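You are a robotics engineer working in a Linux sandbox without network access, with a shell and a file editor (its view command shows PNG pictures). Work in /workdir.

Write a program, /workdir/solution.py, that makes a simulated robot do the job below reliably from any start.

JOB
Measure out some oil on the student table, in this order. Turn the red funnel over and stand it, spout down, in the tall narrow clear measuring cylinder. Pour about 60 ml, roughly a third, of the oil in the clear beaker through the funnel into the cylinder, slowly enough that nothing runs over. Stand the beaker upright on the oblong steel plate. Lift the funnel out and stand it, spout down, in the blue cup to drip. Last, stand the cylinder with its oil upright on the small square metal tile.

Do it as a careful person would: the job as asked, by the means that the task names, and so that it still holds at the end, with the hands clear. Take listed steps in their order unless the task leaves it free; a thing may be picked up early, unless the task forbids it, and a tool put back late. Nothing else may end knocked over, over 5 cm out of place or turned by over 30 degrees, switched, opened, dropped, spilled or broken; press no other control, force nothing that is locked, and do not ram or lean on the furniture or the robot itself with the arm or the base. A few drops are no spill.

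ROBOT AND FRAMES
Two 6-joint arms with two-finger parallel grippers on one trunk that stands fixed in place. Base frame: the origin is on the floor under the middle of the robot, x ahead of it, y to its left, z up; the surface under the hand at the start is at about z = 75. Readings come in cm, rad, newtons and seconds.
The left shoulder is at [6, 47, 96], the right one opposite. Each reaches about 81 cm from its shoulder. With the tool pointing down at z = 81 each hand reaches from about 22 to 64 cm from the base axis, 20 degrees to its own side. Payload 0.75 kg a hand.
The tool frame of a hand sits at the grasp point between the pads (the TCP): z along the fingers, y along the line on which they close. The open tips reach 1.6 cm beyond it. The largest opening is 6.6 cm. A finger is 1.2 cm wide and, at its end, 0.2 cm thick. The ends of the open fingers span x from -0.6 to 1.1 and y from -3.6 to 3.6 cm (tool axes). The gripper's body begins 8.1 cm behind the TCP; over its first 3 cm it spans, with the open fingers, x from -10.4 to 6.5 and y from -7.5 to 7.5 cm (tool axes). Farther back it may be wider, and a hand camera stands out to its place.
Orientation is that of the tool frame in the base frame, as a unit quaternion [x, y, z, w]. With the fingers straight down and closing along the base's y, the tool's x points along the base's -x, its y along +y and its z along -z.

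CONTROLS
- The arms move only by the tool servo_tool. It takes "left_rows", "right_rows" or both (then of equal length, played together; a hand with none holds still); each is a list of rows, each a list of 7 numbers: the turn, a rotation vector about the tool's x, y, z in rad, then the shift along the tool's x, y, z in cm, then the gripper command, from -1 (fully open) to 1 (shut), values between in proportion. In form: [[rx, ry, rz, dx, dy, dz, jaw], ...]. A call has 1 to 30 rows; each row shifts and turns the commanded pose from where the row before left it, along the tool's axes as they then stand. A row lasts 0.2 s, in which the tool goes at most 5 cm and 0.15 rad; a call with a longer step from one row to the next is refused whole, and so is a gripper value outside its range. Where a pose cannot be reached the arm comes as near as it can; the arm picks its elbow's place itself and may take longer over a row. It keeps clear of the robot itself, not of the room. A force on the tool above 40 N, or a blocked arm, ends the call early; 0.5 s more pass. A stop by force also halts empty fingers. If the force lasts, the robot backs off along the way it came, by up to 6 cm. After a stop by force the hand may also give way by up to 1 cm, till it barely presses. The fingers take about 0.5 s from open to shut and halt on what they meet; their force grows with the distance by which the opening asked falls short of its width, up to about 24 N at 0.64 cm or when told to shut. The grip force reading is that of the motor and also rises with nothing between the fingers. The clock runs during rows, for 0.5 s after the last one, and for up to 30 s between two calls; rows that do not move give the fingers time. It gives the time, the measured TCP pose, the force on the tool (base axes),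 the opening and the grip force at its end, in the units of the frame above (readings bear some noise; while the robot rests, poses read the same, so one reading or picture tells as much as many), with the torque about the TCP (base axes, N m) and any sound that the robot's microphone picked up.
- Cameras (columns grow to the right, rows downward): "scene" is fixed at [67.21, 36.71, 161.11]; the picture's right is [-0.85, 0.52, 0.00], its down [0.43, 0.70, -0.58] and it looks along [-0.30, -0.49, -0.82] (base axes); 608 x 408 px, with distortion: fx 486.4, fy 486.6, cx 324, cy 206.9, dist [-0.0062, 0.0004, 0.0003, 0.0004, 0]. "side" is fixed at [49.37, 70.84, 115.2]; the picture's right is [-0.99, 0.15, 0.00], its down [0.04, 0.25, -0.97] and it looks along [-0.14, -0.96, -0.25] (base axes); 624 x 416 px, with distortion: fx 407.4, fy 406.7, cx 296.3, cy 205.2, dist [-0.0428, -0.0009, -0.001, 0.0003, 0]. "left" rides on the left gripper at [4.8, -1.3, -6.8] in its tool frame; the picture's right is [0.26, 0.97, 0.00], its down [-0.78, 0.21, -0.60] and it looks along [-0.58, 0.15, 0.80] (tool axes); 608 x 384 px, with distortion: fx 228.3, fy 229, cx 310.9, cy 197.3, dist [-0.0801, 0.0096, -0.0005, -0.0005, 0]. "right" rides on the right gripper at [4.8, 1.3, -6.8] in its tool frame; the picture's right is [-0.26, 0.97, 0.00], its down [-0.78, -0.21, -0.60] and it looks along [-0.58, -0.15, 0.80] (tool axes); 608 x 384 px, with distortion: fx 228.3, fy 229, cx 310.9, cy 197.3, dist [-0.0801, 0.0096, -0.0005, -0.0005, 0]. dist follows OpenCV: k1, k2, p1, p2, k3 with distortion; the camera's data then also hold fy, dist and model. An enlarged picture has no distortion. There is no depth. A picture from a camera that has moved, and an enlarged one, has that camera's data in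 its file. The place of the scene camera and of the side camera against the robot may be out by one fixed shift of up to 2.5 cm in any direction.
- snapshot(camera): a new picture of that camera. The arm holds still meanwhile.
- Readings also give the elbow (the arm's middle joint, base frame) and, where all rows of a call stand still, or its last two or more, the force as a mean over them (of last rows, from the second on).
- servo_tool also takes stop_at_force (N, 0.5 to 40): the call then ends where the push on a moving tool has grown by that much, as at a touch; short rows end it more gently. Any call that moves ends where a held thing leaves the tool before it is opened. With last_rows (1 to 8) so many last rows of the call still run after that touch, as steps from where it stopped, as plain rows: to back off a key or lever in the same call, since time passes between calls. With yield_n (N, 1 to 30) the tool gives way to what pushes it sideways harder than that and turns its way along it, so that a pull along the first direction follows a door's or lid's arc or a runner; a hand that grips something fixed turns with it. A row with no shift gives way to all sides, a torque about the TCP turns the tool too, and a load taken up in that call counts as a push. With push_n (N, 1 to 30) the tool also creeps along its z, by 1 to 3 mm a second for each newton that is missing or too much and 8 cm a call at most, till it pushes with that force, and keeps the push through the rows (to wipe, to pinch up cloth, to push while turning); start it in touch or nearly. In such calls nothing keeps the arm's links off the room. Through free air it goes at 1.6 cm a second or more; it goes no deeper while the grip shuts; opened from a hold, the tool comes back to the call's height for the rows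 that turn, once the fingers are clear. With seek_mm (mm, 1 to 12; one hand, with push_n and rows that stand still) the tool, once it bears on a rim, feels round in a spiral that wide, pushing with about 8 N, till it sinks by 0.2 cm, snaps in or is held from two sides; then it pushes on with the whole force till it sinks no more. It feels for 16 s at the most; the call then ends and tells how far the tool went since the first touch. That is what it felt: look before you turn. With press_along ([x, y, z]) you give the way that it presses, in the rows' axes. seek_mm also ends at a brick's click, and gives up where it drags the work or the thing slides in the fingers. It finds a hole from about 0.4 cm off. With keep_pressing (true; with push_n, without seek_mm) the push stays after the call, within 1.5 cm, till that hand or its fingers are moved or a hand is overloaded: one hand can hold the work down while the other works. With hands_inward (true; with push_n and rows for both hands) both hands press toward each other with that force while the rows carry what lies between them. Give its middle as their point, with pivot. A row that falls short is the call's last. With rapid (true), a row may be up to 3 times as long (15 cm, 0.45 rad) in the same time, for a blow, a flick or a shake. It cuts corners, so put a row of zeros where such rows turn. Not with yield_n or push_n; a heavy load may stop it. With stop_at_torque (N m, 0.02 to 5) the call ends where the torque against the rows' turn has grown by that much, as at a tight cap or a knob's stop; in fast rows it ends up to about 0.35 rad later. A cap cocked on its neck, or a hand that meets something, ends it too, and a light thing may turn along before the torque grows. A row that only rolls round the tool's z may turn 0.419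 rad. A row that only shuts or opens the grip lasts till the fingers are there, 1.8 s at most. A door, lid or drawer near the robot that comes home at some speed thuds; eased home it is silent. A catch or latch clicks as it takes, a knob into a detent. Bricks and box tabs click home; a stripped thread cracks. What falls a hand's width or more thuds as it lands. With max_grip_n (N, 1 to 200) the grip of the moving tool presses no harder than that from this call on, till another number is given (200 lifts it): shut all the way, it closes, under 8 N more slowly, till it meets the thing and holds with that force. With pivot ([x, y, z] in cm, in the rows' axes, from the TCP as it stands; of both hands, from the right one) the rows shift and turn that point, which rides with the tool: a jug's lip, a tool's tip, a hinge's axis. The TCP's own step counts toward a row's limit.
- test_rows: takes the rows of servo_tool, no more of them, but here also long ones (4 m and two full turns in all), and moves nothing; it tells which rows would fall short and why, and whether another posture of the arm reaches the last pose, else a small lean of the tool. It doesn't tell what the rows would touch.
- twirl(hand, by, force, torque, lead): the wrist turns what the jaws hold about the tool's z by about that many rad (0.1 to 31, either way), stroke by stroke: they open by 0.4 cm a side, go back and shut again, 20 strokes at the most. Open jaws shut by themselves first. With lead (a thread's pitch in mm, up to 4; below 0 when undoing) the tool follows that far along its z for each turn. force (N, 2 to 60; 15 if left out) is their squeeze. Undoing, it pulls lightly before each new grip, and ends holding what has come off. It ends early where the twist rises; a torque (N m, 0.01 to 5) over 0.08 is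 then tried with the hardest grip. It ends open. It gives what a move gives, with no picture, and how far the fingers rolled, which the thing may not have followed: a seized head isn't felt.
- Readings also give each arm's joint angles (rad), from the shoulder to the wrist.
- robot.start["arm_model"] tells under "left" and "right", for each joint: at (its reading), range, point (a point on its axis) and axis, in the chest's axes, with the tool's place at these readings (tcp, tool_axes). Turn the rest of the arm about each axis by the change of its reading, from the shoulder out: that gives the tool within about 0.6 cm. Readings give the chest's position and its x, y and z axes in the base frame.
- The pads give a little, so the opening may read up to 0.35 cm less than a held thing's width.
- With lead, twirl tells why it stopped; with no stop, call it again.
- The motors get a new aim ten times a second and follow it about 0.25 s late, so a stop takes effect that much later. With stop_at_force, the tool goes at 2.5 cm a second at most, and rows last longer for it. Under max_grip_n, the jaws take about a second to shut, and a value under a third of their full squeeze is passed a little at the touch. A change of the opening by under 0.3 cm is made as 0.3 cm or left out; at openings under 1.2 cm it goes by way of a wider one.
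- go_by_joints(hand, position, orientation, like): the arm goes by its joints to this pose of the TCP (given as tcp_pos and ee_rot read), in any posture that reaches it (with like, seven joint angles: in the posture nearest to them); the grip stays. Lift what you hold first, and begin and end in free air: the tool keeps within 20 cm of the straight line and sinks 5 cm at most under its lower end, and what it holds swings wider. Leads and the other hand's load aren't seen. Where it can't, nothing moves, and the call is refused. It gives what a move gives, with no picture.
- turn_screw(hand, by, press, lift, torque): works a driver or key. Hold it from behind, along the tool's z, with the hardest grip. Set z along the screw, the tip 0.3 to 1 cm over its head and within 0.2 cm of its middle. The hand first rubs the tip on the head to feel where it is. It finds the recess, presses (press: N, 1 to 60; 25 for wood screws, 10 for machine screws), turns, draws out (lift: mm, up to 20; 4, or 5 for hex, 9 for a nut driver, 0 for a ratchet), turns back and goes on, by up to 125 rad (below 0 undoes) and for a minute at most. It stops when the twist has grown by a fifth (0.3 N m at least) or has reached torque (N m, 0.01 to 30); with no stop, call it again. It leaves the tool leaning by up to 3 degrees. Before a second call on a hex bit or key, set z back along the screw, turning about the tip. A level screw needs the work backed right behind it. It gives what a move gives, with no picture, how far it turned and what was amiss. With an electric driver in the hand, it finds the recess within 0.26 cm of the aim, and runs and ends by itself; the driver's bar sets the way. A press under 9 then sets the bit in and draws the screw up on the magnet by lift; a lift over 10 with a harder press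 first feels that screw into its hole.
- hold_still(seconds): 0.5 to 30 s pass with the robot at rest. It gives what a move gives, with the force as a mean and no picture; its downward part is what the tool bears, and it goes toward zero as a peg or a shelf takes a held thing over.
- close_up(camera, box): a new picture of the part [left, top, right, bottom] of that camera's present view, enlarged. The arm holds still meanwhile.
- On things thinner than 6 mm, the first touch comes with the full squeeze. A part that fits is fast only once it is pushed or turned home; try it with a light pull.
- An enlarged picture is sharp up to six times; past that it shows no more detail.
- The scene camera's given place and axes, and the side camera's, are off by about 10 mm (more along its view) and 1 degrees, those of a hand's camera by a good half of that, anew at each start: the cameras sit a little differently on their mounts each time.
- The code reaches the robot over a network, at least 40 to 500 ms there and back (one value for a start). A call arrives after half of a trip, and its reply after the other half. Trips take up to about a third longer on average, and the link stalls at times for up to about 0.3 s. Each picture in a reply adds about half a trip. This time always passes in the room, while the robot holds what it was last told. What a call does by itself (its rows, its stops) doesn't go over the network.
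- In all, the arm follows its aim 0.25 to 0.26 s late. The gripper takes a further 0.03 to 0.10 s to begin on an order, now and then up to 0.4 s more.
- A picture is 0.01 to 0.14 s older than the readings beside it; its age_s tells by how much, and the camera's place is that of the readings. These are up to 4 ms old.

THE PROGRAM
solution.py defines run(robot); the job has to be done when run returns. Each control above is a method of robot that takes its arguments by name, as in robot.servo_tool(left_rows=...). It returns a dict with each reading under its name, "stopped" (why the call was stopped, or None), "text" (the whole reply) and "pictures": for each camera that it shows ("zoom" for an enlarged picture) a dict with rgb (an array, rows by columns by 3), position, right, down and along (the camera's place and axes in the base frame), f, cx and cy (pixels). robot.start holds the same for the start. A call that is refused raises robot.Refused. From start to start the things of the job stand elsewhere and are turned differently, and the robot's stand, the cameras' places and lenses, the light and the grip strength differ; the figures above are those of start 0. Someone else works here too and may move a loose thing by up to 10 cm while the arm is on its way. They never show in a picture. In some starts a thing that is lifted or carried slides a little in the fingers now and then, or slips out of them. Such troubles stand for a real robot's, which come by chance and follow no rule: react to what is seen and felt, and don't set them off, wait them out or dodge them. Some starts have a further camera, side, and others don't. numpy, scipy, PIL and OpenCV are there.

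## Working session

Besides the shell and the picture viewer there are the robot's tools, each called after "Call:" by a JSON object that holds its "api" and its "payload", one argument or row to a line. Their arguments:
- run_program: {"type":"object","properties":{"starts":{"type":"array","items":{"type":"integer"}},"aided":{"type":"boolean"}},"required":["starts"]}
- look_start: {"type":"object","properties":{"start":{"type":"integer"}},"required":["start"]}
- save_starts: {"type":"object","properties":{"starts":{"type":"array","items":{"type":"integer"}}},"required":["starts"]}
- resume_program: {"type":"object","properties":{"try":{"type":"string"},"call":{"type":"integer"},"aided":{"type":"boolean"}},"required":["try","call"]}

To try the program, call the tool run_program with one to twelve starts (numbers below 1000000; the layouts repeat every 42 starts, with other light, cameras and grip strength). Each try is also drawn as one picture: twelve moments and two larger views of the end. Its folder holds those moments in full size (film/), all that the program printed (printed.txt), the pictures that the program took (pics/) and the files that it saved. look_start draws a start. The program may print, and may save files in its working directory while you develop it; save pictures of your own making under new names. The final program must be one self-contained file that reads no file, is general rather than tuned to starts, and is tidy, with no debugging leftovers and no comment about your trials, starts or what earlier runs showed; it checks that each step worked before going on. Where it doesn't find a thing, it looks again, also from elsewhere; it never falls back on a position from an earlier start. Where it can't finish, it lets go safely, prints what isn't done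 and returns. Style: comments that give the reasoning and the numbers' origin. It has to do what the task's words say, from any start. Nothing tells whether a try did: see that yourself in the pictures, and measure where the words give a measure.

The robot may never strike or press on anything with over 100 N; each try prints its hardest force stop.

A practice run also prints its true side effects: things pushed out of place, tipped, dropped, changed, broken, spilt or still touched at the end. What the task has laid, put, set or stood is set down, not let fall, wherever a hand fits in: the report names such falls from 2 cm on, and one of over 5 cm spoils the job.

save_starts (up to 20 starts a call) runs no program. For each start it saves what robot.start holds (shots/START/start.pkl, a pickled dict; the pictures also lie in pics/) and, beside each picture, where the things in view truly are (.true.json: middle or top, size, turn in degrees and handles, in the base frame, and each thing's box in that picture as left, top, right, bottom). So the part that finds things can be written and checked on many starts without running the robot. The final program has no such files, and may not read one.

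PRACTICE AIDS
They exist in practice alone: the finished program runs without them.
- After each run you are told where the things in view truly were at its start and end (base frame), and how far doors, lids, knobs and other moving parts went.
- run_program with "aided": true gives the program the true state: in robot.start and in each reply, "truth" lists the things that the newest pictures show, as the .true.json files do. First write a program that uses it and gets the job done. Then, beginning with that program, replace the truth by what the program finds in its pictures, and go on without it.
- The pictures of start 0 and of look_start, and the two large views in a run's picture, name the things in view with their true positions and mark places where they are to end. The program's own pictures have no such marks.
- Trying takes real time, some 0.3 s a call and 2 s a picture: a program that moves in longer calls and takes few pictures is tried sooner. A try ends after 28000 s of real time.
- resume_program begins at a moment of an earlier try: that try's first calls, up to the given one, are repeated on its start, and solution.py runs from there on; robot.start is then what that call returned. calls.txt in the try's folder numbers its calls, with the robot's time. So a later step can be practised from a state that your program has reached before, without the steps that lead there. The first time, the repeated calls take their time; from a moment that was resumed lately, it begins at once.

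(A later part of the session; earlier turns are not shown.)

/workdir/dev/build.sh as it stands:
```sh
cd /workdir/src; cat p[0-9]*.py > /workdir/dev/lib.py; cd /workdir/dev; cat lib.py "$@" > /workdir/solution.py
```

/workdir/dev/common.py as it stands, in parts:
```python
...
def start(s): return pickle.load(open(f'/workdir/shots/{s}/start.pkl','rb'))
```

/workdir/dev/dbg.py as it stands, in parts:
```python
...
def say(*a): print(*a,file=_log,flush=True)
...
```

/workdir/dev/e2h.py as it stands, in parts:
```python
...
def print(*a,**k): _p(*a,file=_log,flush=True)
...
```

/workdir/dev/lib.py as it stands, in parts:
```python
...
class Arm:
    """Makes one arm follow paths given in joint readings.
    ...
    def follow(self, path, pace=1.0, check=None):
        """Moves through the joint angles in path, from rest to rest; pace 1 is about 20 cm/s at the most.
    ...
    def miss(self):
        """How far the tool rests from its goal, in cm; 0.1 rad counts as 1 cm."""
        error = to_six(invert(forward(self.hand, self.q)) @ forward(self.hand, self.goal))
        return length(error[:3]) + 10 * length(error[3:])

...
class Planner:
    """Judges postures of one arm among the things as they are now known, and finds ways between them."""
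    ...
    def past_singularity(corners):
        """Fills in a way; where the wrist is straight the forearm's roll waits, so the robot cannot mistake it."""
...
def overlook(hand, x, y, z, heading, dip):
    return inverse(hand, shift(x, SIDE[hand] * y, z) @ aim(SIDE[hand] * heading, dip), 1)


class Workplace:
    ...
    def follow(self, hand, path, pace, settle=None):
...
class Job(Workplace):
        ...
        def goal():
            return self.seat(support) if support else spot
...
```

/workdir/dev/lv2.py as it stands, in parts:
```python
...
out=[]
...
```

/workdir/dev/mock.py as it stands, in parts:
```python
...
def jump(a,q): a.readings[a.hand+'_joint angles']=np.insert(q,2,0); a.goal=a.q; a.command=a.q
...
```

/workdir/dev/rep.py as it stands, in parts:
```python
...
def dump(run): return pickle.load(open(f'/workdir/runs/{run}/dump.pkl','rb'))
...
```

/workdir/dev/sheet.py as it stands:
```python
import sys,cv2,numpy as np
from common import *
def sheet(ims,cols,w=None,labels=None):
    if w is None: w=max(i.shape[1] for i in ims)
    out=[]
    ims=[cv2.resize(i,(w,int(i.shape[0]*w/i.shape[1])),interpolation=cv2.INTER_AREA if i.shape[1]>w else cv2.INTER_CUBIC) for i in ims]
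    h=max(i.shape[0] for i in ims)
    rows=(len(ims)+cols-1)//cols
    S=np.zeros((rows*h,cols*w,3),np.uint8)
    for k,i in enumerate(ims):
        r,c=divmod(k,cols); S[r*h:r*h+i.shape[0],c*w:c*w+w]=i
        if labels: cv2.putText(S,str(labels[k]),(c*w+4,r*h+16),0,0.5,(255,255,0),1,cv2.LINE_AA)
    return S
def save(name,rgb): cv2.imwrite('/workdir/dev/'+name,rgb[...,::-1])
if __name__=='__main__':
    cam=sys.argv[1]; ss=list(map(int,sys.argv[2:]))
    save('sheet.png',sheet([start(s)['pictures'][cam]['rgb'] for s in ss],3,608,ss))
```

```bash
cd /workdir; grep -n -B14 -A16 "TROUBLE" runs/031_start268/log.txt | cut -c1-200; sed -n 134,150p runs/031_start268/calls.txt | tr '\n' ';'; cat dev/sh.py
```

```text
92-  [124] go r [ 0.27  0.25  1.71  0.81  1.1  -1.7 ] tcp [ 46. -23.  97.] miss 0.27
93-  [132] go l [ 0.85  0.45  1.47 -1.2   0.58  1.41] tcp [ 54.   7. 101.] miss 4.94
94-   v51 l  cup 16/17 bea! 28/52
95-   v52 r  cup 28/29 fun 60/64 pla 52/52 til 40/40 cyl 50/54 bea 32/46
96-   err  bea [ 0.87 -0.3  -0.04] tilt 6/7 z97.3
97-  [137] go l [ 1.18  0.5   1.32 -1.    1.    1.43] tcp [ 41.  -1. 100.] miss 3.62
98-   v53 l  cup 25/26 fun 24/29 pla 28/28 bea 31/50
99-   v54 r  cup 27/29 fun 61/63 pla 52/52 til 40/40 cyl 51/54 bea! 18/45
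100-   err  bea [ 0.92 -0.2   0.23] tilt 1/4 z97.1
101-[139 t306] dose left
102-   TRUTH 142 funnel [45.5, 1.1, 91.2] -> [46.3, 1.0, 91.4] tilt 172 yaw 81.0 79.0
103-   TRUTH 142 cylinder [45.1, 0.3, 83.5] -> [45.4, 0.1, 83.6] tilt 2 yaw -142.0 -141.0
104-   TRUTH 143 funnel [46.3, 1.0, 91.4] -> [45.7, 1.3, 91.4] tilt 170 yaw 79.0 78.0
105-   err  fun [ 0.49 -0.32 -0.17] cyl [ 0.73 -0.3  -0.03] bea [ 0.72 -0.7   0.93] tilt 1/4 z96.4 pla [ 1.01 -0.49 -0.02] cup [ 0.95 -0.39 -0.  ] til [ 0.8  -0.3   0.05]
106:[145] TROUBLE the left arm was stopped (it fell short) ['next_step', 'pour', 'dose', 'glide', 'follow', 'settle', 'follow', 'send']
107-[145 t320] recover
108-   v56 l  cup 26/29 fun* 23/24 pla 30/31 bea! 27/50
109-   v57 r  cup 28/29 fun 59/62 pla 52/52 til 40/40 cyl 51/54 bea 25/40
110-   err  bea [ 0.9  -0.3   0.14] tilt 3/4 z96.4
111-[148 t322] pour
112-  [149] go r [ 0.26  0.25  1.71  0.81  1.11 -1.71] tcp [ 46. -24.  97.] miss 0.22
113-   v58 l  cup 26/26 fun 25/25 pla 28/28 bea* 33/50
114-   v59 r  cup 29/30 fun 59/60 pla 52/52 til 40/40 cyl 50/54 bea 25/39
115-   err  bea [ 0.76 -0.22 -0.03] tilt 3/4 z96.4
116-  [153] go l [ 1.11  0.48  1.31 -0.89  0.79  1.17] tcp [ 43.  -3. 101.] miss 0.80
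117-   v60 l  fun 11/15 bea* 37/50
118-   v61 r  cup 28/30 fun 69/70 pla 52/52 til 40/40 cyl 50/54 bea 32/54
119-   err  bea [0.33 0.08 0.03] tilt 4/4 z98.3
120-[155 t330] dose left
121-   [168 t362] v64 tilt 36.7/38 holds 174 fill 5.63 level 0.25 ml 1.3
122-   [172 t377] v65 tilt 47.2/48 holds 145 fill 5.63 level 0.25 ml 1.3
134 298.6 s snapshot;135 301.5 s servo_tool;136 303.5 s servo_tool;137 305.6 s servo_tool;138 306.0 s snapshot;139 306.5 s snapshot;140 307.6 s snapshot;141 309.2 s servo_tool;142 312.9 s servo_tool;143 316.2 s servo_tool;144 319.5 s servo_tool;145 320.5 s go_by_joints;146 322.4 s servo_tool;147 322.7 s snapshot;148 323.3 s snapshot;149 325.4 s servo_tool;150 325.7 s snapshot;import sys,glob
from sheet import *
run=sys.argv[1]; cols=int(sys.argv[2]); ks=sys.argv[3:]
ims=[]
for k in ks:
    f=f'/workdir/runs/{run}/v{int(k):03d}.jpg' if k.isdigit() else glob.glob(f'/workdir/runs/{run}/{k}*g')[0]
    ims.append(cv2.imread(f)[...,::-1])
save('s1.png',sheet(ims,cols,608 if cols>1 else None,ks))
```

```bash
cd /workdir; cp solution.py dev/sol_031.py; sed -n 123,134p runs/031_start268/calls.txt | tr '\n' ';'; grep -n "go l\|shut left" runs/031_start268/log.txt | sed -n 10,16p; cat > solution.py <<'E'
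def run(robot):
    s=robot.start
    print('\n'.join(l for l in s['text'].split('\n') if not l.startswith(('right','chest'))))
E
```

```text
123 277.6 s snapshot;124 281.1 s servo_tool;125 283.4 s servo_tool;126 285.6 s servo_tool;127 287.6 s servo_tool;128 289.3 s servo_tool;129 291.4 s servo_tool;130 293.6 s servo_tool;131 295.6 s servo_tool;132 297.7 s servo_tool;133 298.1 s snapshot;134 298.6 s snapshot;83:  [112] go l [ 0.4   0.75  1.68 -1.56 -0.65  0.93] tcp [52. 14. 80.] miss 0.22
88:  [120] shut left 6.23 miss 0.18
93:  [132] go l [ 0.85  0.45  1.47 -1.2   0.58  1.41] tcp [ 54.   7. 101.] miss 4.94
97:  [137] go l [ 1.18  0.5   1.32 -1.    1.    1.43] tcp [ 41.  -1. 100.] miss 3.62
116:  [153] go l [ 1.11  0.48  1.31 -0.89  0.79  1.17] tcp [ 43.  -3. 101.] miss 0.80
133:  [203] go l [ 0.68  0.81  0.94 -0.75  0.67  0.9 ] tcp [66. 10. 96.] miss 0.50
138:  [208] go l [ 0.55  1.06  0.81 -0.79  0.64  1.04] tcp [71. 17. 84.] miss 0.57
```

Call:
{"api": "resume_program", "payload": {
  "try": "031_start268",
  "call": 129
}}

```text
start 268: the program ran to its end; ended at 292 s after 0 calls; force stops 0; side effects: sample new is still touched; picture: runs/032_start268/film.png
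truly, at the start (base frame, cm): funnel middle [42.9, -23.9, 81.2], turned 14.0 degrees; measuring cylinder middle [62.3, -8.4, 83.5], turned -168.0 degrees; fresh oil beaker middle [53.5, 9.0, 79.5], turned -92.0 degrees; steel slide plate middle [69.2, 17.7, 75.6], turned 114.0 degrees; condensate cup middle [73.7, -18.5, 79.5], turned 61.0 degrees; polished metal tile middle [41.9, -7.4, 75.4], turned 56.0 degrees
truly, at the end (base frame, cm): funnel middle [45.5, 1.1, 91.2], turned 81.0 degrees; measuring cylinder middle [45.1, 0.3, 83.5], turned -142.0 degrees; fresh oil beaker middle [60.3, 14.6, 99.8], turned -48.0 degrees; steel slide plate middle [69.2, 17.7, 75.6], turned 114.0 degrees; condensate cup middle [73.7, -18.5, 79.5], turned 61.0 degrees; polished metal tile middle [41.9, -7.4, 75.4], turned 56.0 degrees; index card middle [65.0, 40.0, 75.1], turned -96.0 degrees; index card middle [48.0, 42.0, 75.1], turned -86.0 degrees; calculator middle [90.0, 29.6, 76.0], turned -100.0 degrees; exercise sheet middle [55.0, -56.0, 75.0], its own corners [[38.8, -47.7, 75.0], [41.7, -68.5, 75.0], [71.2, -64.3, 75.0], [68.2, -43.6, 75.0]], 100% lying open
time: 291.4
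left_tcp_pos: [61.38, 14.4, 98.01]
left_ee_rot: [0.188, 0.829, -0.098, 0.517]
left_wrist_force: [13.0, -6.0, -8.7]
left_moment: [-0.16, 0.05, -0.23]
left_gripper_width: 6.2
left_gripper_force: 31.9
left_joint angles: [0.578, 0.492, 0.0, 1.517, -1.351, 0.154, 1.389]
left_elbow: [22.29, 36.41, 119.61]
left joints allow a turn about the tool's z of: [4.538, -1.745]
```

```bash
cd /workdir; cat > dev/probe3.py <<'E'

def run(robot):
    np.set_printoptions(precision=3,suppress=True,linewidth=200)
    rd=dict(robot.start); a=Arm(robot,'left',rd); r=Arm(robot,'right',rd); r.jump(overlook('right',33,40,115,-0.2,0.95))
    rng=np.random.default_rng(int(robot.start['pictures']['left']['rgb'].sum())); log=open('log.txt','w'); out=[]
    for k in range(14):
        qa=np.array([0.4,0.1,1.5,-1.5,-0.65,0.93])+rng.normal(0,1,6)*[.05,.05,.1,.3,.1,.3]; qb=np.array([0.8,-0.1,1.3,-1.0,0.8,1.4])+rng.normal(0,1,6)*[.05,.05,.1,.6,.1,.3]
        if k%2: qa,qb=qb,qa
        off=np.zeros(6); off[4]=rng.choice([0,0.08,-0.08]); short=k%7!=0
        a.jump(qa); path=Planner.past_singularity(np.array([a.goal+off,qb]))-off; ends=[]
        def chk(): ends.append(a.command[4]); print('  ',a.command,a.q-a.command,'miss %.2f'%a.miss(),file=log)
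        print(k,off[4],short,file=log)
        try: a.follow(path,0.6,chk if short else None); tr=''
        except Trouble as t: tr='T'
        out.append(f'{off[4]:+.2f} {"S" if short else "L"} near {min(np.abs(ends+[9])):.3f} miss {a.miss():.1f}{tr}')
    print('; '.join(out))
E
bash dev/build.sh probe3.py
```

```text
(no output)
```

Call:
{"api": "run_program", "payload": {
  "starts": [268,0],
  "aided": true
}}

```text
start 268: the program ran to its end; ended at 270 s after 126 calls; force stops 0; side effects: none; picture: runs/033_start268/film.png
truly, at the start (base frame, cm): funnel middle [42.9, -23.9, 81.2], turned 14.0 degrees; measuring cylinder middle [62.3, -8.4, 83.5], turned -168.0 degrees; fresh oil beaker middle [53.5, 9.0, 79.5], turned -92.0 degrees; steel slide plate middle [69.2, 17.7, 75.6], turned 114.0 degrees; condensate cup middle [73.7, -18.5, 79.5], turned 61.0 degrees; polished metal tile middle [41.9, -7.4, 75.4], turned 56.0 degrees
truly, at the end (base frame, cm): funnel middle [42.9, -23.9, 81.2], turned 14.0 degrees; measuring cylinder middle [62.3, -8.4, 83.5], turned -168.0 degrees; valve stand middle [784.2, -223.7, 115.4], turned -90.0 degrees; fresh oil beaker middle [53.5, 9.0, 79.5], turned -92.0 degrees; steel slide plate middle [69.2, 17.7, 75.6], turned 114.0 degrees; condensate cup middle [73.7, -18.5, 79.5], turned 61.0 degrees; polished metal tile middle [41.9, -7.4, 75.4], turned 56.0 degrees
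-0.08 L near 9.000 miss 0.3; +0.00 S near 0.052 miss 0.3; +0.00 S near 0.080 miss 0.4; +0.08 S near 0.022 miss 0.2; +0.08 S near 0.072 miss 0.4; -0.08 S near 0.016 miss 0.4; -0.08 S near 0.093 miss 0.5; -0.08 L near 9.000 miss 0.7; -0.08 S near 0.018 miss 0.2; +0.08 S near 0.069 miss 0.5; +0.08 S near 0.019 miss 0.4; +0.08 S near 0.090 miss 0.3; -0.08 S near 0.010 miss 0.4; -0.08 S near 0.071 miss 0.6

start 0: the program ran to its end; ended at 217 s after 111 calls; force stops 0; side effects: none; picture: runs/033_start0/film.png
truly, at the start (base frame, cm): funnel middle [41.0, -24.0, 81.2], turned 149.0 degrees; measuring cylinder middle [51.8, -8.1, 83.5], turned 113.0 degrees; fresh oil beaker middle [28.2, 14.8, 79.5], turned 88.0 degrees; steel slide plate middle [56.7, 12.1, 75.6], turned 121.0 degrees; condensate cup middle [58.2, -18.3, 79.5], turned 118.0 degrees; polished metal tile middle [38.2, -4.7, 75.4], turned 96.0 degrees
truly, at the end (base frame, cm): funnel middle [41.0, -24.0, 81.2], turned 149.0 degrees; measuring cylinder middle [51.8, -8.1, 83.5], turned 113.0 degrees; valve stand middle [769.3, -218.5, 115.4], turned -90.0 degrees; fresh oil beaker middle [28.2, 14.8, 79.5], turned 88.0 degrees; steel slide plate middle [56.7, 12.1, 75.6], turned 121.0 degrees; condensate cup middle [58.2, -18.3, 79.5], turned 118.0 degrees; polished metal tile middle [38.2, -4.7, 75.4], turned 96.0 degrees; exercise sheet middle [40.0, -51.0, 75.0], its own corners [[23.8, -42.7, 75.0], [26.8, -63.5, 75.0], [56.2, -59.3, 75.0], [53.2, -38.5, 75.0]], 100% lying open
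+0.00 L near 9.000 miss 0.3; -0.08 S near 0.002 miss 0.2; +0.00 S near 0.095 miss 0.3; +0.00 S near 0.059 miss 0.3; +0.08 S near 0.011 miss 0.2; -0.08 S near 0.046 miss 0.2; -0.08 S near 0.043 miss 0.3; -0.08 L near 9.000 miss 0.2; +0.00 S near 0.054 miss 0.2; +0.08 S near 0.095 miss 0.2; -0.08 S near 0.011 miss 0.4; +0.00 S near 0.026 miss 0.2; -0.08 S near 0.077 miss 0.1; -0.08 S near 0.042 miss 0.1
```

```bash
cd /workdir; cat >> dev/dbg.py <<'E'
_cl=open('servo.txt','w'); SERVO=[]
_send=Arm.send
def send(a,commands,jaw):
    c0=a.command.copy(); q0=a.q
    try: _send(a,commands,jaw)
    finally:
        SERVO.append((a.robot.n,a.hand,c0,q0,np.array(commands),a.q,a.goal.copy(),a.trim.copy()))
        print(a.robot.n,a.hand[0],len(commands),commands[-1],np.round(a.q-commands[-1],2),'miss %.2f'%a.miss(),'trim %.3f'%np.abs(a.trim).max(),file=_cl,flush=True)
        if a.miss()>2: say('   MISS',a.robot.n,a.hand,'%.1f'%a.miss()); pickle.dump(SERVO,open('servo.pkl','wb'))
Arm.send=send
E
bash dev/build.sh dbg.py
```

```text
(no output)
```

Call:
{"api": "run_program", "payload": {
  "starts": [268,418,520,521,522,523],
  "aided": true
}}

```text
start 268: the program ran to its end; ended at 666 s after 308 calls; force stops 0; side effects: none; picture: runs/034_start268/film.png
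truly, at the start (base frame, cm): funnel middle [42.9, -23.9, 81.2], turned 14.0 degrees; measuring cylinder middle [62.3, -8.4, 83.5], turned -168.0 degrees; fresh oil beaker middle [53.5, 9.0, 79.5], turned -92.0 degrees; steel slide plate middle [69.2, 17.7, 75.6], turned 114.0 degrees; condensate cup middle [73.7, -18.5, 79.5], turned 61.0 degrees; polished metal tile middle [41.9, -7.4, 75.4], turned 56.0 degrees
truly, at the end (base frame, cm): funnel middle [74.7, -17.9, 82.0], turned 24.0 degrees; measuring cylinder middle [42.0, -7.2, 84.4], turned -143.0 degrees; valve stand middle [784.2, -223.7, 115.4], turned -90.0 degrees; fresh oil beaker middle [69.3, 17.5, 80.7], turned -20.0 degrees; steel slide plate middle [69.2, 17.7, 75.6], turned 114.0 degrees; condensate cup middle [73.8, -18.4, 79.5], turned 61.0 degrees; polished metal tile middle [41.9, -7.4, 75.4], turned 56.0 degrees; index card middle [48.0, 42.0, 75.1], turned -86.0 degrees
Poured about 60 ml. All is done.

start 418: the program ran to its end; ended at 508 s after 264 calls; force stops 0; side effects: none; picture: runs/034_start418/film.png
truly, at the start (base frame, cm): funnel middle [35.6, -12.4, 81.2], turned 134.0 degrees; measuring cylinder middle [48.5, 8.6, 83.5], turned -74.0 degrees; fresh oil beaker middle [46.6, 17.9, 79.5], turned 102.0 degrees; steel slide plate middle [59.9, 19.9, 75.6], turned 16.0 degrees; condensate cup middle [52.0, -12.5, 79.5], turned 142.0 degrees; polished metal tile middle [31.6, 9.2, 75.4], turned -92.0 degrees; index card middle [33.0, 42.0, 75.1], turned -86.0 degrees
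truly, at the end (base frame, cm): funnel middle [51.8, -13.4, 82.0], turned -97.0 degrees; measuring cylinder middle [31.8, 8.8, 84.4], turned -99.0 degrees; valve stand middle [769.3, -223.5, 115.4], turned -90.0 degrees; fresh oil beaker middle [60.1, 19.7, 80.7], turned 105.0 degrees; steel slide plate middle [59.9, 19.9, 75.6], turned 16.0 degrees; condensate cup middle [52.0, -12.4, 79.5], turned 141.0 degrees; polished metal tile middle [31.6, 9.2, 75.4], turned -92.0 degrees; index card middle [33.0, 42.0, 75.1], turned -86.0 degrees; index card middle [50.0, 40.0, 75.1], turned -96.0 degrees
Poured about 58 ml. All is done.

start 520: the program ran to its end; ended at 592 s after 309 calls; force stops 0; side effects: none; picture: runs/034_start520/film.png
truly, at the start (base frame, cm): funnel middle [42.9, -23.9, 81.2], turned 14.0 degrees; measuring cylinder middle [62.3, -8.4, 83.5], turned -167.0 degrees; fresh oil beaker middle [53.5, 9.0, 79.5], turned -92.0 degrees; steel slide plate middle [69.2, 17.7, 75.6], turned 114.0 degrees; condensate cup middle [73.7, -18.5, 79.5], turned 61.0 degrees; polished metal tile middle [41.9, -7.4, 75.4], turned 56.0 degrees
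truly, at the end (base frame, cm): funnel middle [74.7, -18.0, 82.0], turned 25.0 degrees; measuring cylinder middle [42.2, -7.3, 84.4], turned -130.0 degrees; valve stand middle [784.3, -223.5, 115.4], turned -90.0 degrees; fresh oil beaker middle [69.4, 17.4, 80.7], turned -17.0 degrees; steel slide plate middle [69.2, 17.7, 75.6], turned 114.0 degrees; condensate cup middle [73.8, -18.5, 79.5], turned 61.0 degrees; polished metal tile middle [41.9, -7.4, 75.4], turned 56.0 degrees; index card middle [48.0, 42.0, 75.1], turned -86.0 degrees
Poured about 62 ml. All is done.

start 521: the program ran to its end; ended at 653 s after 274 calls; force stops 0; side effects: none; picture: runs/034_start521/film.png
truly, at the start (base frame, cm): funnel middle [34.5, -6.6, 81.2], turned 94.0 degrees; measuring cylinder middle [43.3, 7.8, 83.5], turned -107.0 degrees; fresh oil beaker middle [48.4, 31.8, 79.5], turned -126.0 degrees; steel slide plate middle [65.8, 23.8, 75.6], turned 109.0 degrees; condensate cup middle [49.8, -10.7, 79.5], turned -174.0 degrees; polished metal tile middle [30.0, 16.5, 75.4], turned 175.0 degrees
truly, at the end (base frame, cm): funnel middle [50.8, -10.6, 82.0], turned 7.0 degrees; measuring cylinder middle [30.2, 16.4, 84.4], turned -132.0 degrees; valve stand middle [774.2, -203.7, 115.4], turned -90.0 degrees; fresh oil beaker middle [66.1, 23.4, 80.7], turned -88.0 degrees; steel slide plate middle [65.8, 23.8, 75.6], turned 109.0 degrees; condensate cup middle [49.8, -10.8, 79.5], turned -174.0 degrees; polished metal tile middle [30.0, 16.5, 75.4], turned 175.0 degrees; exercise sheet middle [45.0, -36.0, 75.0], its own corners [[28.8, -27.7, 75.0], [31.7, -48.5, 75.0], [61.2, -44.3, 75.0], [58.2, -23.5, 75.0]], 100% lying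 open
Trouble: not seen in place: funnel
Poured about 58 ml. All is done.

start 522: the program ran to its end; ended at 504 s after 268 calls; force stops 0; side effects: none; picture: runs/034_start522/film.png
truly, at the start (base frame, cm): funnel middle [35.8, -13.4, 81.2], turned -64.0 degrees; measuring cylinder middle [53.2, -0.2, 83.5], turned -106.0 degrees; fresh oil beaker middle [39.4, 11.7, 79.5], turned 3.0 degrees; steel slide plate middle [48.2, 25.6, 75.6], turned 38.0 degrees; condensate cup middle [64.3, -12.6, 79.5], turned -49.0 degrees; polished metal tile middle [29.7, 12.1, 75.4], turned -145.0 degrees
truly, at the end (base frame, cm): funnel middle [63.7, -12.0, 81.9], turned 143.0 degrees; measuring cylinder middle [29.8, 12.0, 84.4], turned -152.0 degrees; valve stand middle [774.3, -218.5, 115.4], turned -90.0 degrees; fresh oil beaker middle [48.1, 25.0, 80.7], turned -31.0 degrees; steel slide plate middle [48.2, 25.6, 75.6], turned 37.0 degrees; condensate cup middle [64.4, -12.6, 79.5], turned -50.0 degrees; polished metal tile middle [29.7, 12.1, 75.4], turned -145.0 degrees; index card middle [38.0, 47.0, 75.1], turned -86.0 degrees; exercise sheet middle [45.0, -51.0, 75.0], its own corners [[28.8, -42.7, 75.0], [31.8, -63.5, 75.0], [61.2, -59.3, 75.0], [58.2, -38.5, 75.0]], 100% lying open
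Poured about 58 ml. All is done.

start 523: the program ran to its end; ended at 467 s after 250 calls; force stops 0; side effects: none; picture: runs/034_start523/film.png
truly, at the start (base frame, cm): funnel middle [36.0, -14.0, 81.2], turned 173.0 degrees; measuring cylinder middle [45.6, -2.4, 83.5], turned -107.0 degrees; fresh oil beaker middle [29.7, 13.4, 79.5], turned -6.0 degrees; steel slide plate middle [52.9, 28.4, 75.6], turned 5.0 degrees; condensate cup middle [53.5, -12.9, 79.5], turned -129.0 degrees; polished metal tile middle [30.1, 3.5, 75.4], turned -98.0 degrees
truly, at the end (base frame, cm): funnel middle [52.8, -13.5, 82.0], turned -138.0 degrees; measuring cylinder middle [30.1, 3.3, 84.4], turned -110.0 degrees; valve stand middle [764.2, -213.7, 115.4], turned -90.0 degrees; fresh oil beaker middle [53.3, 28.2, 80.7], turned 41.0 degrees; steel slide plate middle [52.9, 28.4, 75.6], turned 5.0 degrees; condensate cup middle [53.5, -12.9, 79.5], turned -129.0 degrees; polished metal tile middle [30.1, 3.5, 75.4], turned -98.0 degrees; exercise sheet middle [35.0, -46.0, 75.0], its own corners [[18.8, -37.7, 75.0], [21.7, -58.5, 75.0], [51.2, -54.3, 75.0], [48.2, -33.5, 75.0]], 100% lying open; index card middle [28.0, 52.0, 75.1], turned -86.0 degrees; index card middle [45.0, 50.0, 75.1], turned -96.0 degrees
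Poured about 57 ml. All is done.
```

```bash
cd /workdir; ls; ls runs | tail -8; wc -l src/*; cat dev/build.sh; grep -h MISS runs/034_*/log.txt | head -30
```

```text
dev
pics
runs
shots
solution.py
src
src_015
src_016
src_024
src_025
src_026
start0
033_start0
033_start268
034_start268
034_start418
034_start520
034_start521
034_start522
034_start523
   151 src/p1_geometry.py
   130 src/p2_arm.py
   200 src/p3_shapes.py
   513 src/p4_vision.py
   280 src/p5_plan.py
   291 src/p6_job.py
   479 src/p7_job.py
  2044 total
cd /workdir/src; cat p[0-9]*.py > /workdir/dev/lib.py; cd /workdir/dev; cat lib.py "$@" > /workdir/solution.py
```

```bash
cd /workdir; cat src/p1_geometry.py src/p2_arm.py
```

```text
"""Measures out 60 ml of oil through a funnel, and puts beaker, funnel and cylinder in their places.

The arms' readings are degrees off and there is no sense of touch, so everything goes by the two
hand cameras.  Known outlines are fitted to their pictures, and one filter learns from the fits
where the things are, how they sit in the fingers and how far the arms are off.  One hand works
while the other watches it.  Each step is checked by eye; after a trouble the table is looked over
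anew, and the job goes on from how things stand then.
"""

import collections
import contextlib
import functools
import itertools

import cv2
import numpy as np
from scipy.sparse.csgraph import dijkstra
from scipy.spatial.transform import Rotation


class Trouble(Exception):
    """A step cannot be done as things stand."""


# ---------------------------------------------------------------------------
# Poses and arm kinematics.  Lengths are in cm, angles in rad.  A pose is a
# 4 x 4 matrix, and all helpers also take stacks of them.
# ---------------------------------------------------------------------------

X, Y, Z = 0, 1, 2
UP = np.array([0.0, 0.0, 1.0])


def shift(x=0.0, y=0.0, z=0.0):
    x, y, z = np.broadcast_arrays(x, y, z)
    T = np.tile(np.eye(4), x.shape + (1, 1))
    T[..., 0, 3], T[..., 1, 3], T[..., 2, 3] = x, y, z
    return T


def at(point):
    return shift(*np.moveaxis(np.asarray(point, float), -1, 0))


def turn(axis, angle):
    T = np.tile(np.eye(4), np.shape(angle) + (1, 1))
    i, j = (axis + 1) % 3, (axis + 2) % 3
    T[..., i, i] = T[..., j, j] = np.cos(angle)
    T[..., j, i] = np.sin(angle)
    T[..., i, j] = -np.sin(angle)
    return T


def invert(T):
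    out = np.zeros_like(T)
    out[..., :3, :3] = np.swapaxes(T[..., :3, :3], -1, -2)
    out[..., :3, 3] = -(out[..., :3, :3] @ T[..., :3, 3:])[..., 0]
    out[..., 3, 3] = 1
    return out


def apply(T, points):
    return points @ np.swapaxes(T[..., :3, :3], -1, -2) + T[..., None, :3, 3]


def to_pose(v):
    """Pose from six numbers: a shift and a rotation vector."""
    v = np.asarray(v, float)
    T = at(v[..., :3])
    T[..., :3, :3] = Rotation.from_rotvec(v[..., 3:].reshape(-1, 3)).as_matrix().reshape(v.shape[:-1] + (3, 3))
    return T


def to_six(T):
    spin = Rotation.from_matrix(T[..., :3, :3].reshape(-1, 3, 3)).as_rotvec()
    return np.concatenate([T[..., :3, 3], spin.reshape(T.shape[:-2] + (3,))], -1)


def length(v):
    return np.sqrt(np.sum(np.square(v), -1))


def unit(v):
    return v / np.maximum(length(v), 1e-9)[..., None]


def wrap(angle):
    return (angle + np.pi) % (2 * np.pi) - np.pi


def bearing(v):
    return np.arctan2(v[..., 1], v[..., 0])


def in_parts(function, stack, size=60):
    """Applies the function to a long stack a part at a time, to save memory."""
    return np.concatenate([function(part) for part in np.array_split(stack, 1 + len(stack) // size)])


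def aim(heading, dip):
    """Tool axes with the fingers along that heading, dipping that much, closing level, camera below."""
    return turn(Z, heading) @ turn(Y, np.pi / 2 + np.asarray(dip))


# Link lengths and joint ranges as in robot.start["arm_model"]; the upper arm has a 6 cm crank.
HANDS = ("left", "right")
OTHER = {"left": "right", "right": "left"}
SIDE = {"left": 1, "right": -1}
SHOULDER = {hand: np.array([6.0, 47.0 * SIDE[hand], 96.0]) for hand in HANDS}
UPPER_ARM, FOREARM, HAND_LENGTH, CRANK = 30.594, 30.0, 19.97, np.arctan2(6, 30)
# The ranges less about 0.13, the room that calibration and sag need.  The wrist bend stops at
# 1.85, since near its upper end the hand meets the forearm.
JOINT_LOW = np.array([-2.9, -1.6, 0.4, -2.92, -1.70, -2.92])
JOINT_HIGH = np.array([2.9, 1.16, 2.95, 2.92, 1.85, 2.92])
# The straighter the elbow, the larger the force that the joints' friction is taken for.  Under
# about 0.75 it can pass the 40 N at which the arm stops, so postures keep over this where they can.
EASY_ELBOW = 0.95


def links(hand, q):
    """Poses of the elbow, the wrist and the tool for the six joint angles q."""
    q = np.moveaxis(np.asarray(q, float), -1, 0)
    sign = -SIDE[hand]
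    elbow = at(SHOULDER[hand]) @ turn(Z, sign * q[0]) @ turn(Y, q[1] + CRANK) @ shift(z=UPPER_ARM)
    wrist = elbow @ turn(Y, q[2] - CRANK) @ shift(z=FOREARM) @ turn(Z, sign * q[3])
    return elbow, wrist, wrist @ turn(Y, q[4]) @ turn(Z, sign * q[5]) @ shift(z=HAND_LENGTH)


def forward(hand, q):
    return links(hand, q)[2]


def inverse(hand, T, bend):
    """Elbow-up joint angles for the tool pose T with the wrist bent to the side bend (+1 or -1); NaN if too far."""
    sign = -SIDE[hand]
    wrist = T[..., :3, 3] - HAND_LENGTH * T[..., :3, 2] - SHOULDER[hand]
    cos = (length(wrist) ** 2 - UPPER_ARM ** 2 - FOREARM ** 2) / (2 * UPPER_ARM * FOREARM)
    elbow = np.arccos(np.clip(cos, -1, 1))
    lean = (np.arctan2(length(wrist[..., :2]), wrist[..., 2])
            - np.arctan2(FOREARM * np.sin(elbow), UPPER_ARM + FOREARM * np.cos(elbow)))
    W = invert(turn(Z, bearing(wrist)) @ turn(Y, lean + elbow)) @ T
    q = np.stack([sign * bearing(wrist), lean - CRANK, elbow + CRANK,
                  sign * np.arctan2(bend * W[..., 1, 2], bend * W[..., 0, 2]),
                  bend * np.arccos(np.clip(W[..., 2, 2], -1, 1)),
                  sign * np.arctan2(bend * W[..., 2, 1], -bend * W[..., 2, 0])], -1)
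    return np.where((np.abs(cos) < 1)[..., None], q, np.nan)


def joint_room(q):
    """How far the worst joint is from the end of its range; negative outside it or out of reach."""
    return np.nan_to_num(np.minimum(q - JOINT_LOW, JOINT_HIGH - q).min(-1), nan=-1.0)


# ---------------------------------------------------------------------------
# Driving an arm
# ---------------------------------------------------------------------------

FULL_OPENING = 6.6
# The soft joints stay behind their command by a part that grows with the weight they bear and by
# a part from friction, against the way they last moved.  Both were fitted to commanded less
# measured angles (rad; the load is in units of 30 cm of lever on the forearm's weight).
SAG = np.array([0.0, 0.011, 0.007, 0.017, 0.010, 0.0])
FRICTION = np.array([0.0035, 0.007, 0.008, 0.004, 0.0045, 0.004])
FRICTION_PER_LOAD = np.array([0.0, 0.0065, 0.001, 0.0, 0.0, 0.0])
# Joint travel in one 0.2 s row at full pace; with it the tool stays under 5 cm and 0.15 rad a row.
ROW_TRAVEL = np.array([0.06, 0.06, 0.07, 0.12, 0.12, 0.14])


def weight_load(hand, q):
    """The slope of the arm's potential energy along each joint.

    The weights are rough shares; the hand's acts 12 cm beyond the wrist and 1 cm away from the camera's side.
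    """
    def energy(q):
        elbow, wrist, tool = links(hand, q)
        return (0.6 * elbow[..., 2, 3] + wrist[..., 2, 3] + 12 * tool[..., 2, 2] - tool[..., 2, 0]) / 30
    return (energy(q[..., None, :] + 1e-4 * np.eye(6)) - energy(q)[..., None]) / 1e-4


class Arm:
    """Makes one arm follow paths given in joint readings.

    Both arms share the latest readings, since a soft arm creeps by up to 1 cm while the other works.
    """

    def __init__(self, robot, hand, readings):
        self.robot, self.hand, self.readings = robot, hand, readings
        self.goal = self.q              # where the readings should be
        self.command = self.q           # what the motors are told for that
        self.play = np.zeros(6)         # the side of its friction band each joint is on, -1 to 1
        self.trim = np.zeros(6)         # what the lag model misses at present, as with a load
        self.jaw = -1.0

    @property
    def q(self):
        return np.delete(np.array(self.readings[self.hand + "_joint angles"], float), 2)  # the third is a dummy

    @property
    def opening(self):
        return self.readings[self.hand + "_gripper_width"]

    def jump(self, q):
        """Goes to q by the robot's own joint move, which also makes the commanded pose known."""
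        T = forward(self.hand, q)
        self.readings.update(self.robot.go_by_joints(
            hand=self.hand, position=T[:3, 3].tolist(), like=np.insert(q, 2, 0.0).tolist(),
            orientation=Rotation.from_matrix(T[:3, :3]).as_quat().tolist()))
        self.command, self.goal = np.array(q, float), self.q
        self.play, self.trim = np.zeros(6), np.zeros(6)

    def send(self, commands, jaw):
        """Plays joint commands as rows, with these jaw values."""
        commands = np.column_stack([np.vstack([self.command, commands]), np.append(self.jaw, jaw + 0 * commands[:, 0])])
        while True:
            poses = forward(self.hand, commands[:, :6])
            steps = to_six(invert(poses[:-1]) @ poses[1:])
            long = np.flatnonzero((length(steps[:, :3]) > 4.9) | (length(steps[:, 3:]) > 0.147))
            if not len(long):
                break
            commands = np.insert(commands, long + 1, (commands[long] + commands[long + 1]) / 2, 0)
        rows = np.column_stack([steps[:, 3:], steps[:, :3], commands[1:, 6]])
        for part in np.array_split(np.arange(len(rows)), np.ceil(len(rows) / 30)):
            reply = self.robot.servo_tool(**{self.hand + "_rows": rows[part].tolist()})
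            self.readings.update(reply)
            self.command, self.jaw = commands[part[-1] + 1, :6], rows[part[-1], 6]
            # With the wrist straight its two rolls can stand in for each other, so they count less there.
            roll = min(abs(self.command[4]) / 0.8, 1.0)
            if reply["stopped"] or np.abs((self.q - self.command) * [1, 1, 1, roll, 1, roll]).max() > 0.2:
                self.jump(self.q)
                raise Trouble(f"the {self.hand} arm was stopped ({reply['stopped'] or 'it fell short'})")

    def follow(self, path, pace=1.0, check=None):
        """Moves through the joint angles in path, from rest to rest; pace 1 is about 20 cm/s at the most.

        With a check it goes about 8 cm at a time, and calls the check after each stretch.
        """
        path = np.vstack([self.goal, path])
        moves = to_six(invert(forward(self.hand, path[:-1])) @ forward(self.hand, path[1:]))
        rows = np.max([np.abs(np.diff(path, axis=0) / ROW_TRAVEL).max(1),
                       length(moves[:, :3]) / 4.0, length(moves[:, 3:]) / 0.12], axis=0)
        clock = np.concatenate([[0], np.cumsum(rows + 1e-9)]) / pace
        # The robot rests between calls, so each call eases in and out, which takes 1.5 times the rows.
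        calls = int(np.ceil(max(clock[-1] / 18, rows.sum() / 2 if check else 0)))
        count = int(np.ceil(1.5 * clock[-1] / calls)) + 1
        ease = np.arange(1, count + 1) / count
        ease = ease ** 2 * (3 - 2 * ease)
        for call in range(calls):
            times = (call + ease) * clock[-1] / calls
            goals = np.column_stack([np.interp(times, clock, joint) for joint in path.T])
            commands = []
            for goal, load in zip(goals, weight_load(self.hand, goals)):
                # A joint that turns back has crossed its band after 0.004 rad; one that stands keeps its side.
                self.play = np.clip(self.play + (goal - self.goal) / 0.002, -1, 1)
                self.goal = goal
                friction = FRICTION + FRICTION_PER_LOAD * np.abs(load)
                commands.append(goal + SAG * load + friction * self.play + self.trim)
            self.send(np.array(commands), self.jaw)
            if check:
                check()

    def miss(self):
        """How far the tool rests from its goal, in cm; 0.1 rad counts as 1 cm."""
        error = to_six(invert(forward(self.hand, self.q)) @ forward(self.hand, self.goal))
        return length(error[:3]) + 10 * length(error[3:])

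    def settle(self, within=0.2):
        """Trims away what is left of the lag.  Only for free air: against a contact it would press."""
        for _ in range(3):
            if self.miss() < within:
                return
            goal, error = self.goal, self.goal - self.q
            # Joints that fell short need more trim; those that overshot also cross their band.
            self.trim = np.clip(self.trim + 0.8 * error, -0.04, 0.04)
            self.goal = goal - np.where(np.abs(error) > 0.002, error, 0)
            self.follow(goal[None], 0.3)

    def grip(self, opening, rows):
        """Brings the fingers to that opening over so many rows; 0 shuts them on what they meet."""
        jaws = np.linspace(self.jaw, 1 - 2 * opening / FULL_OPENING, rows + 1)[1:]
        jaws = np.concatenate([jaws, jaws[-1:], jaws[-1:]])
        self.send(np.tile(self.command, (len(jaws), 1)), jaws)
```

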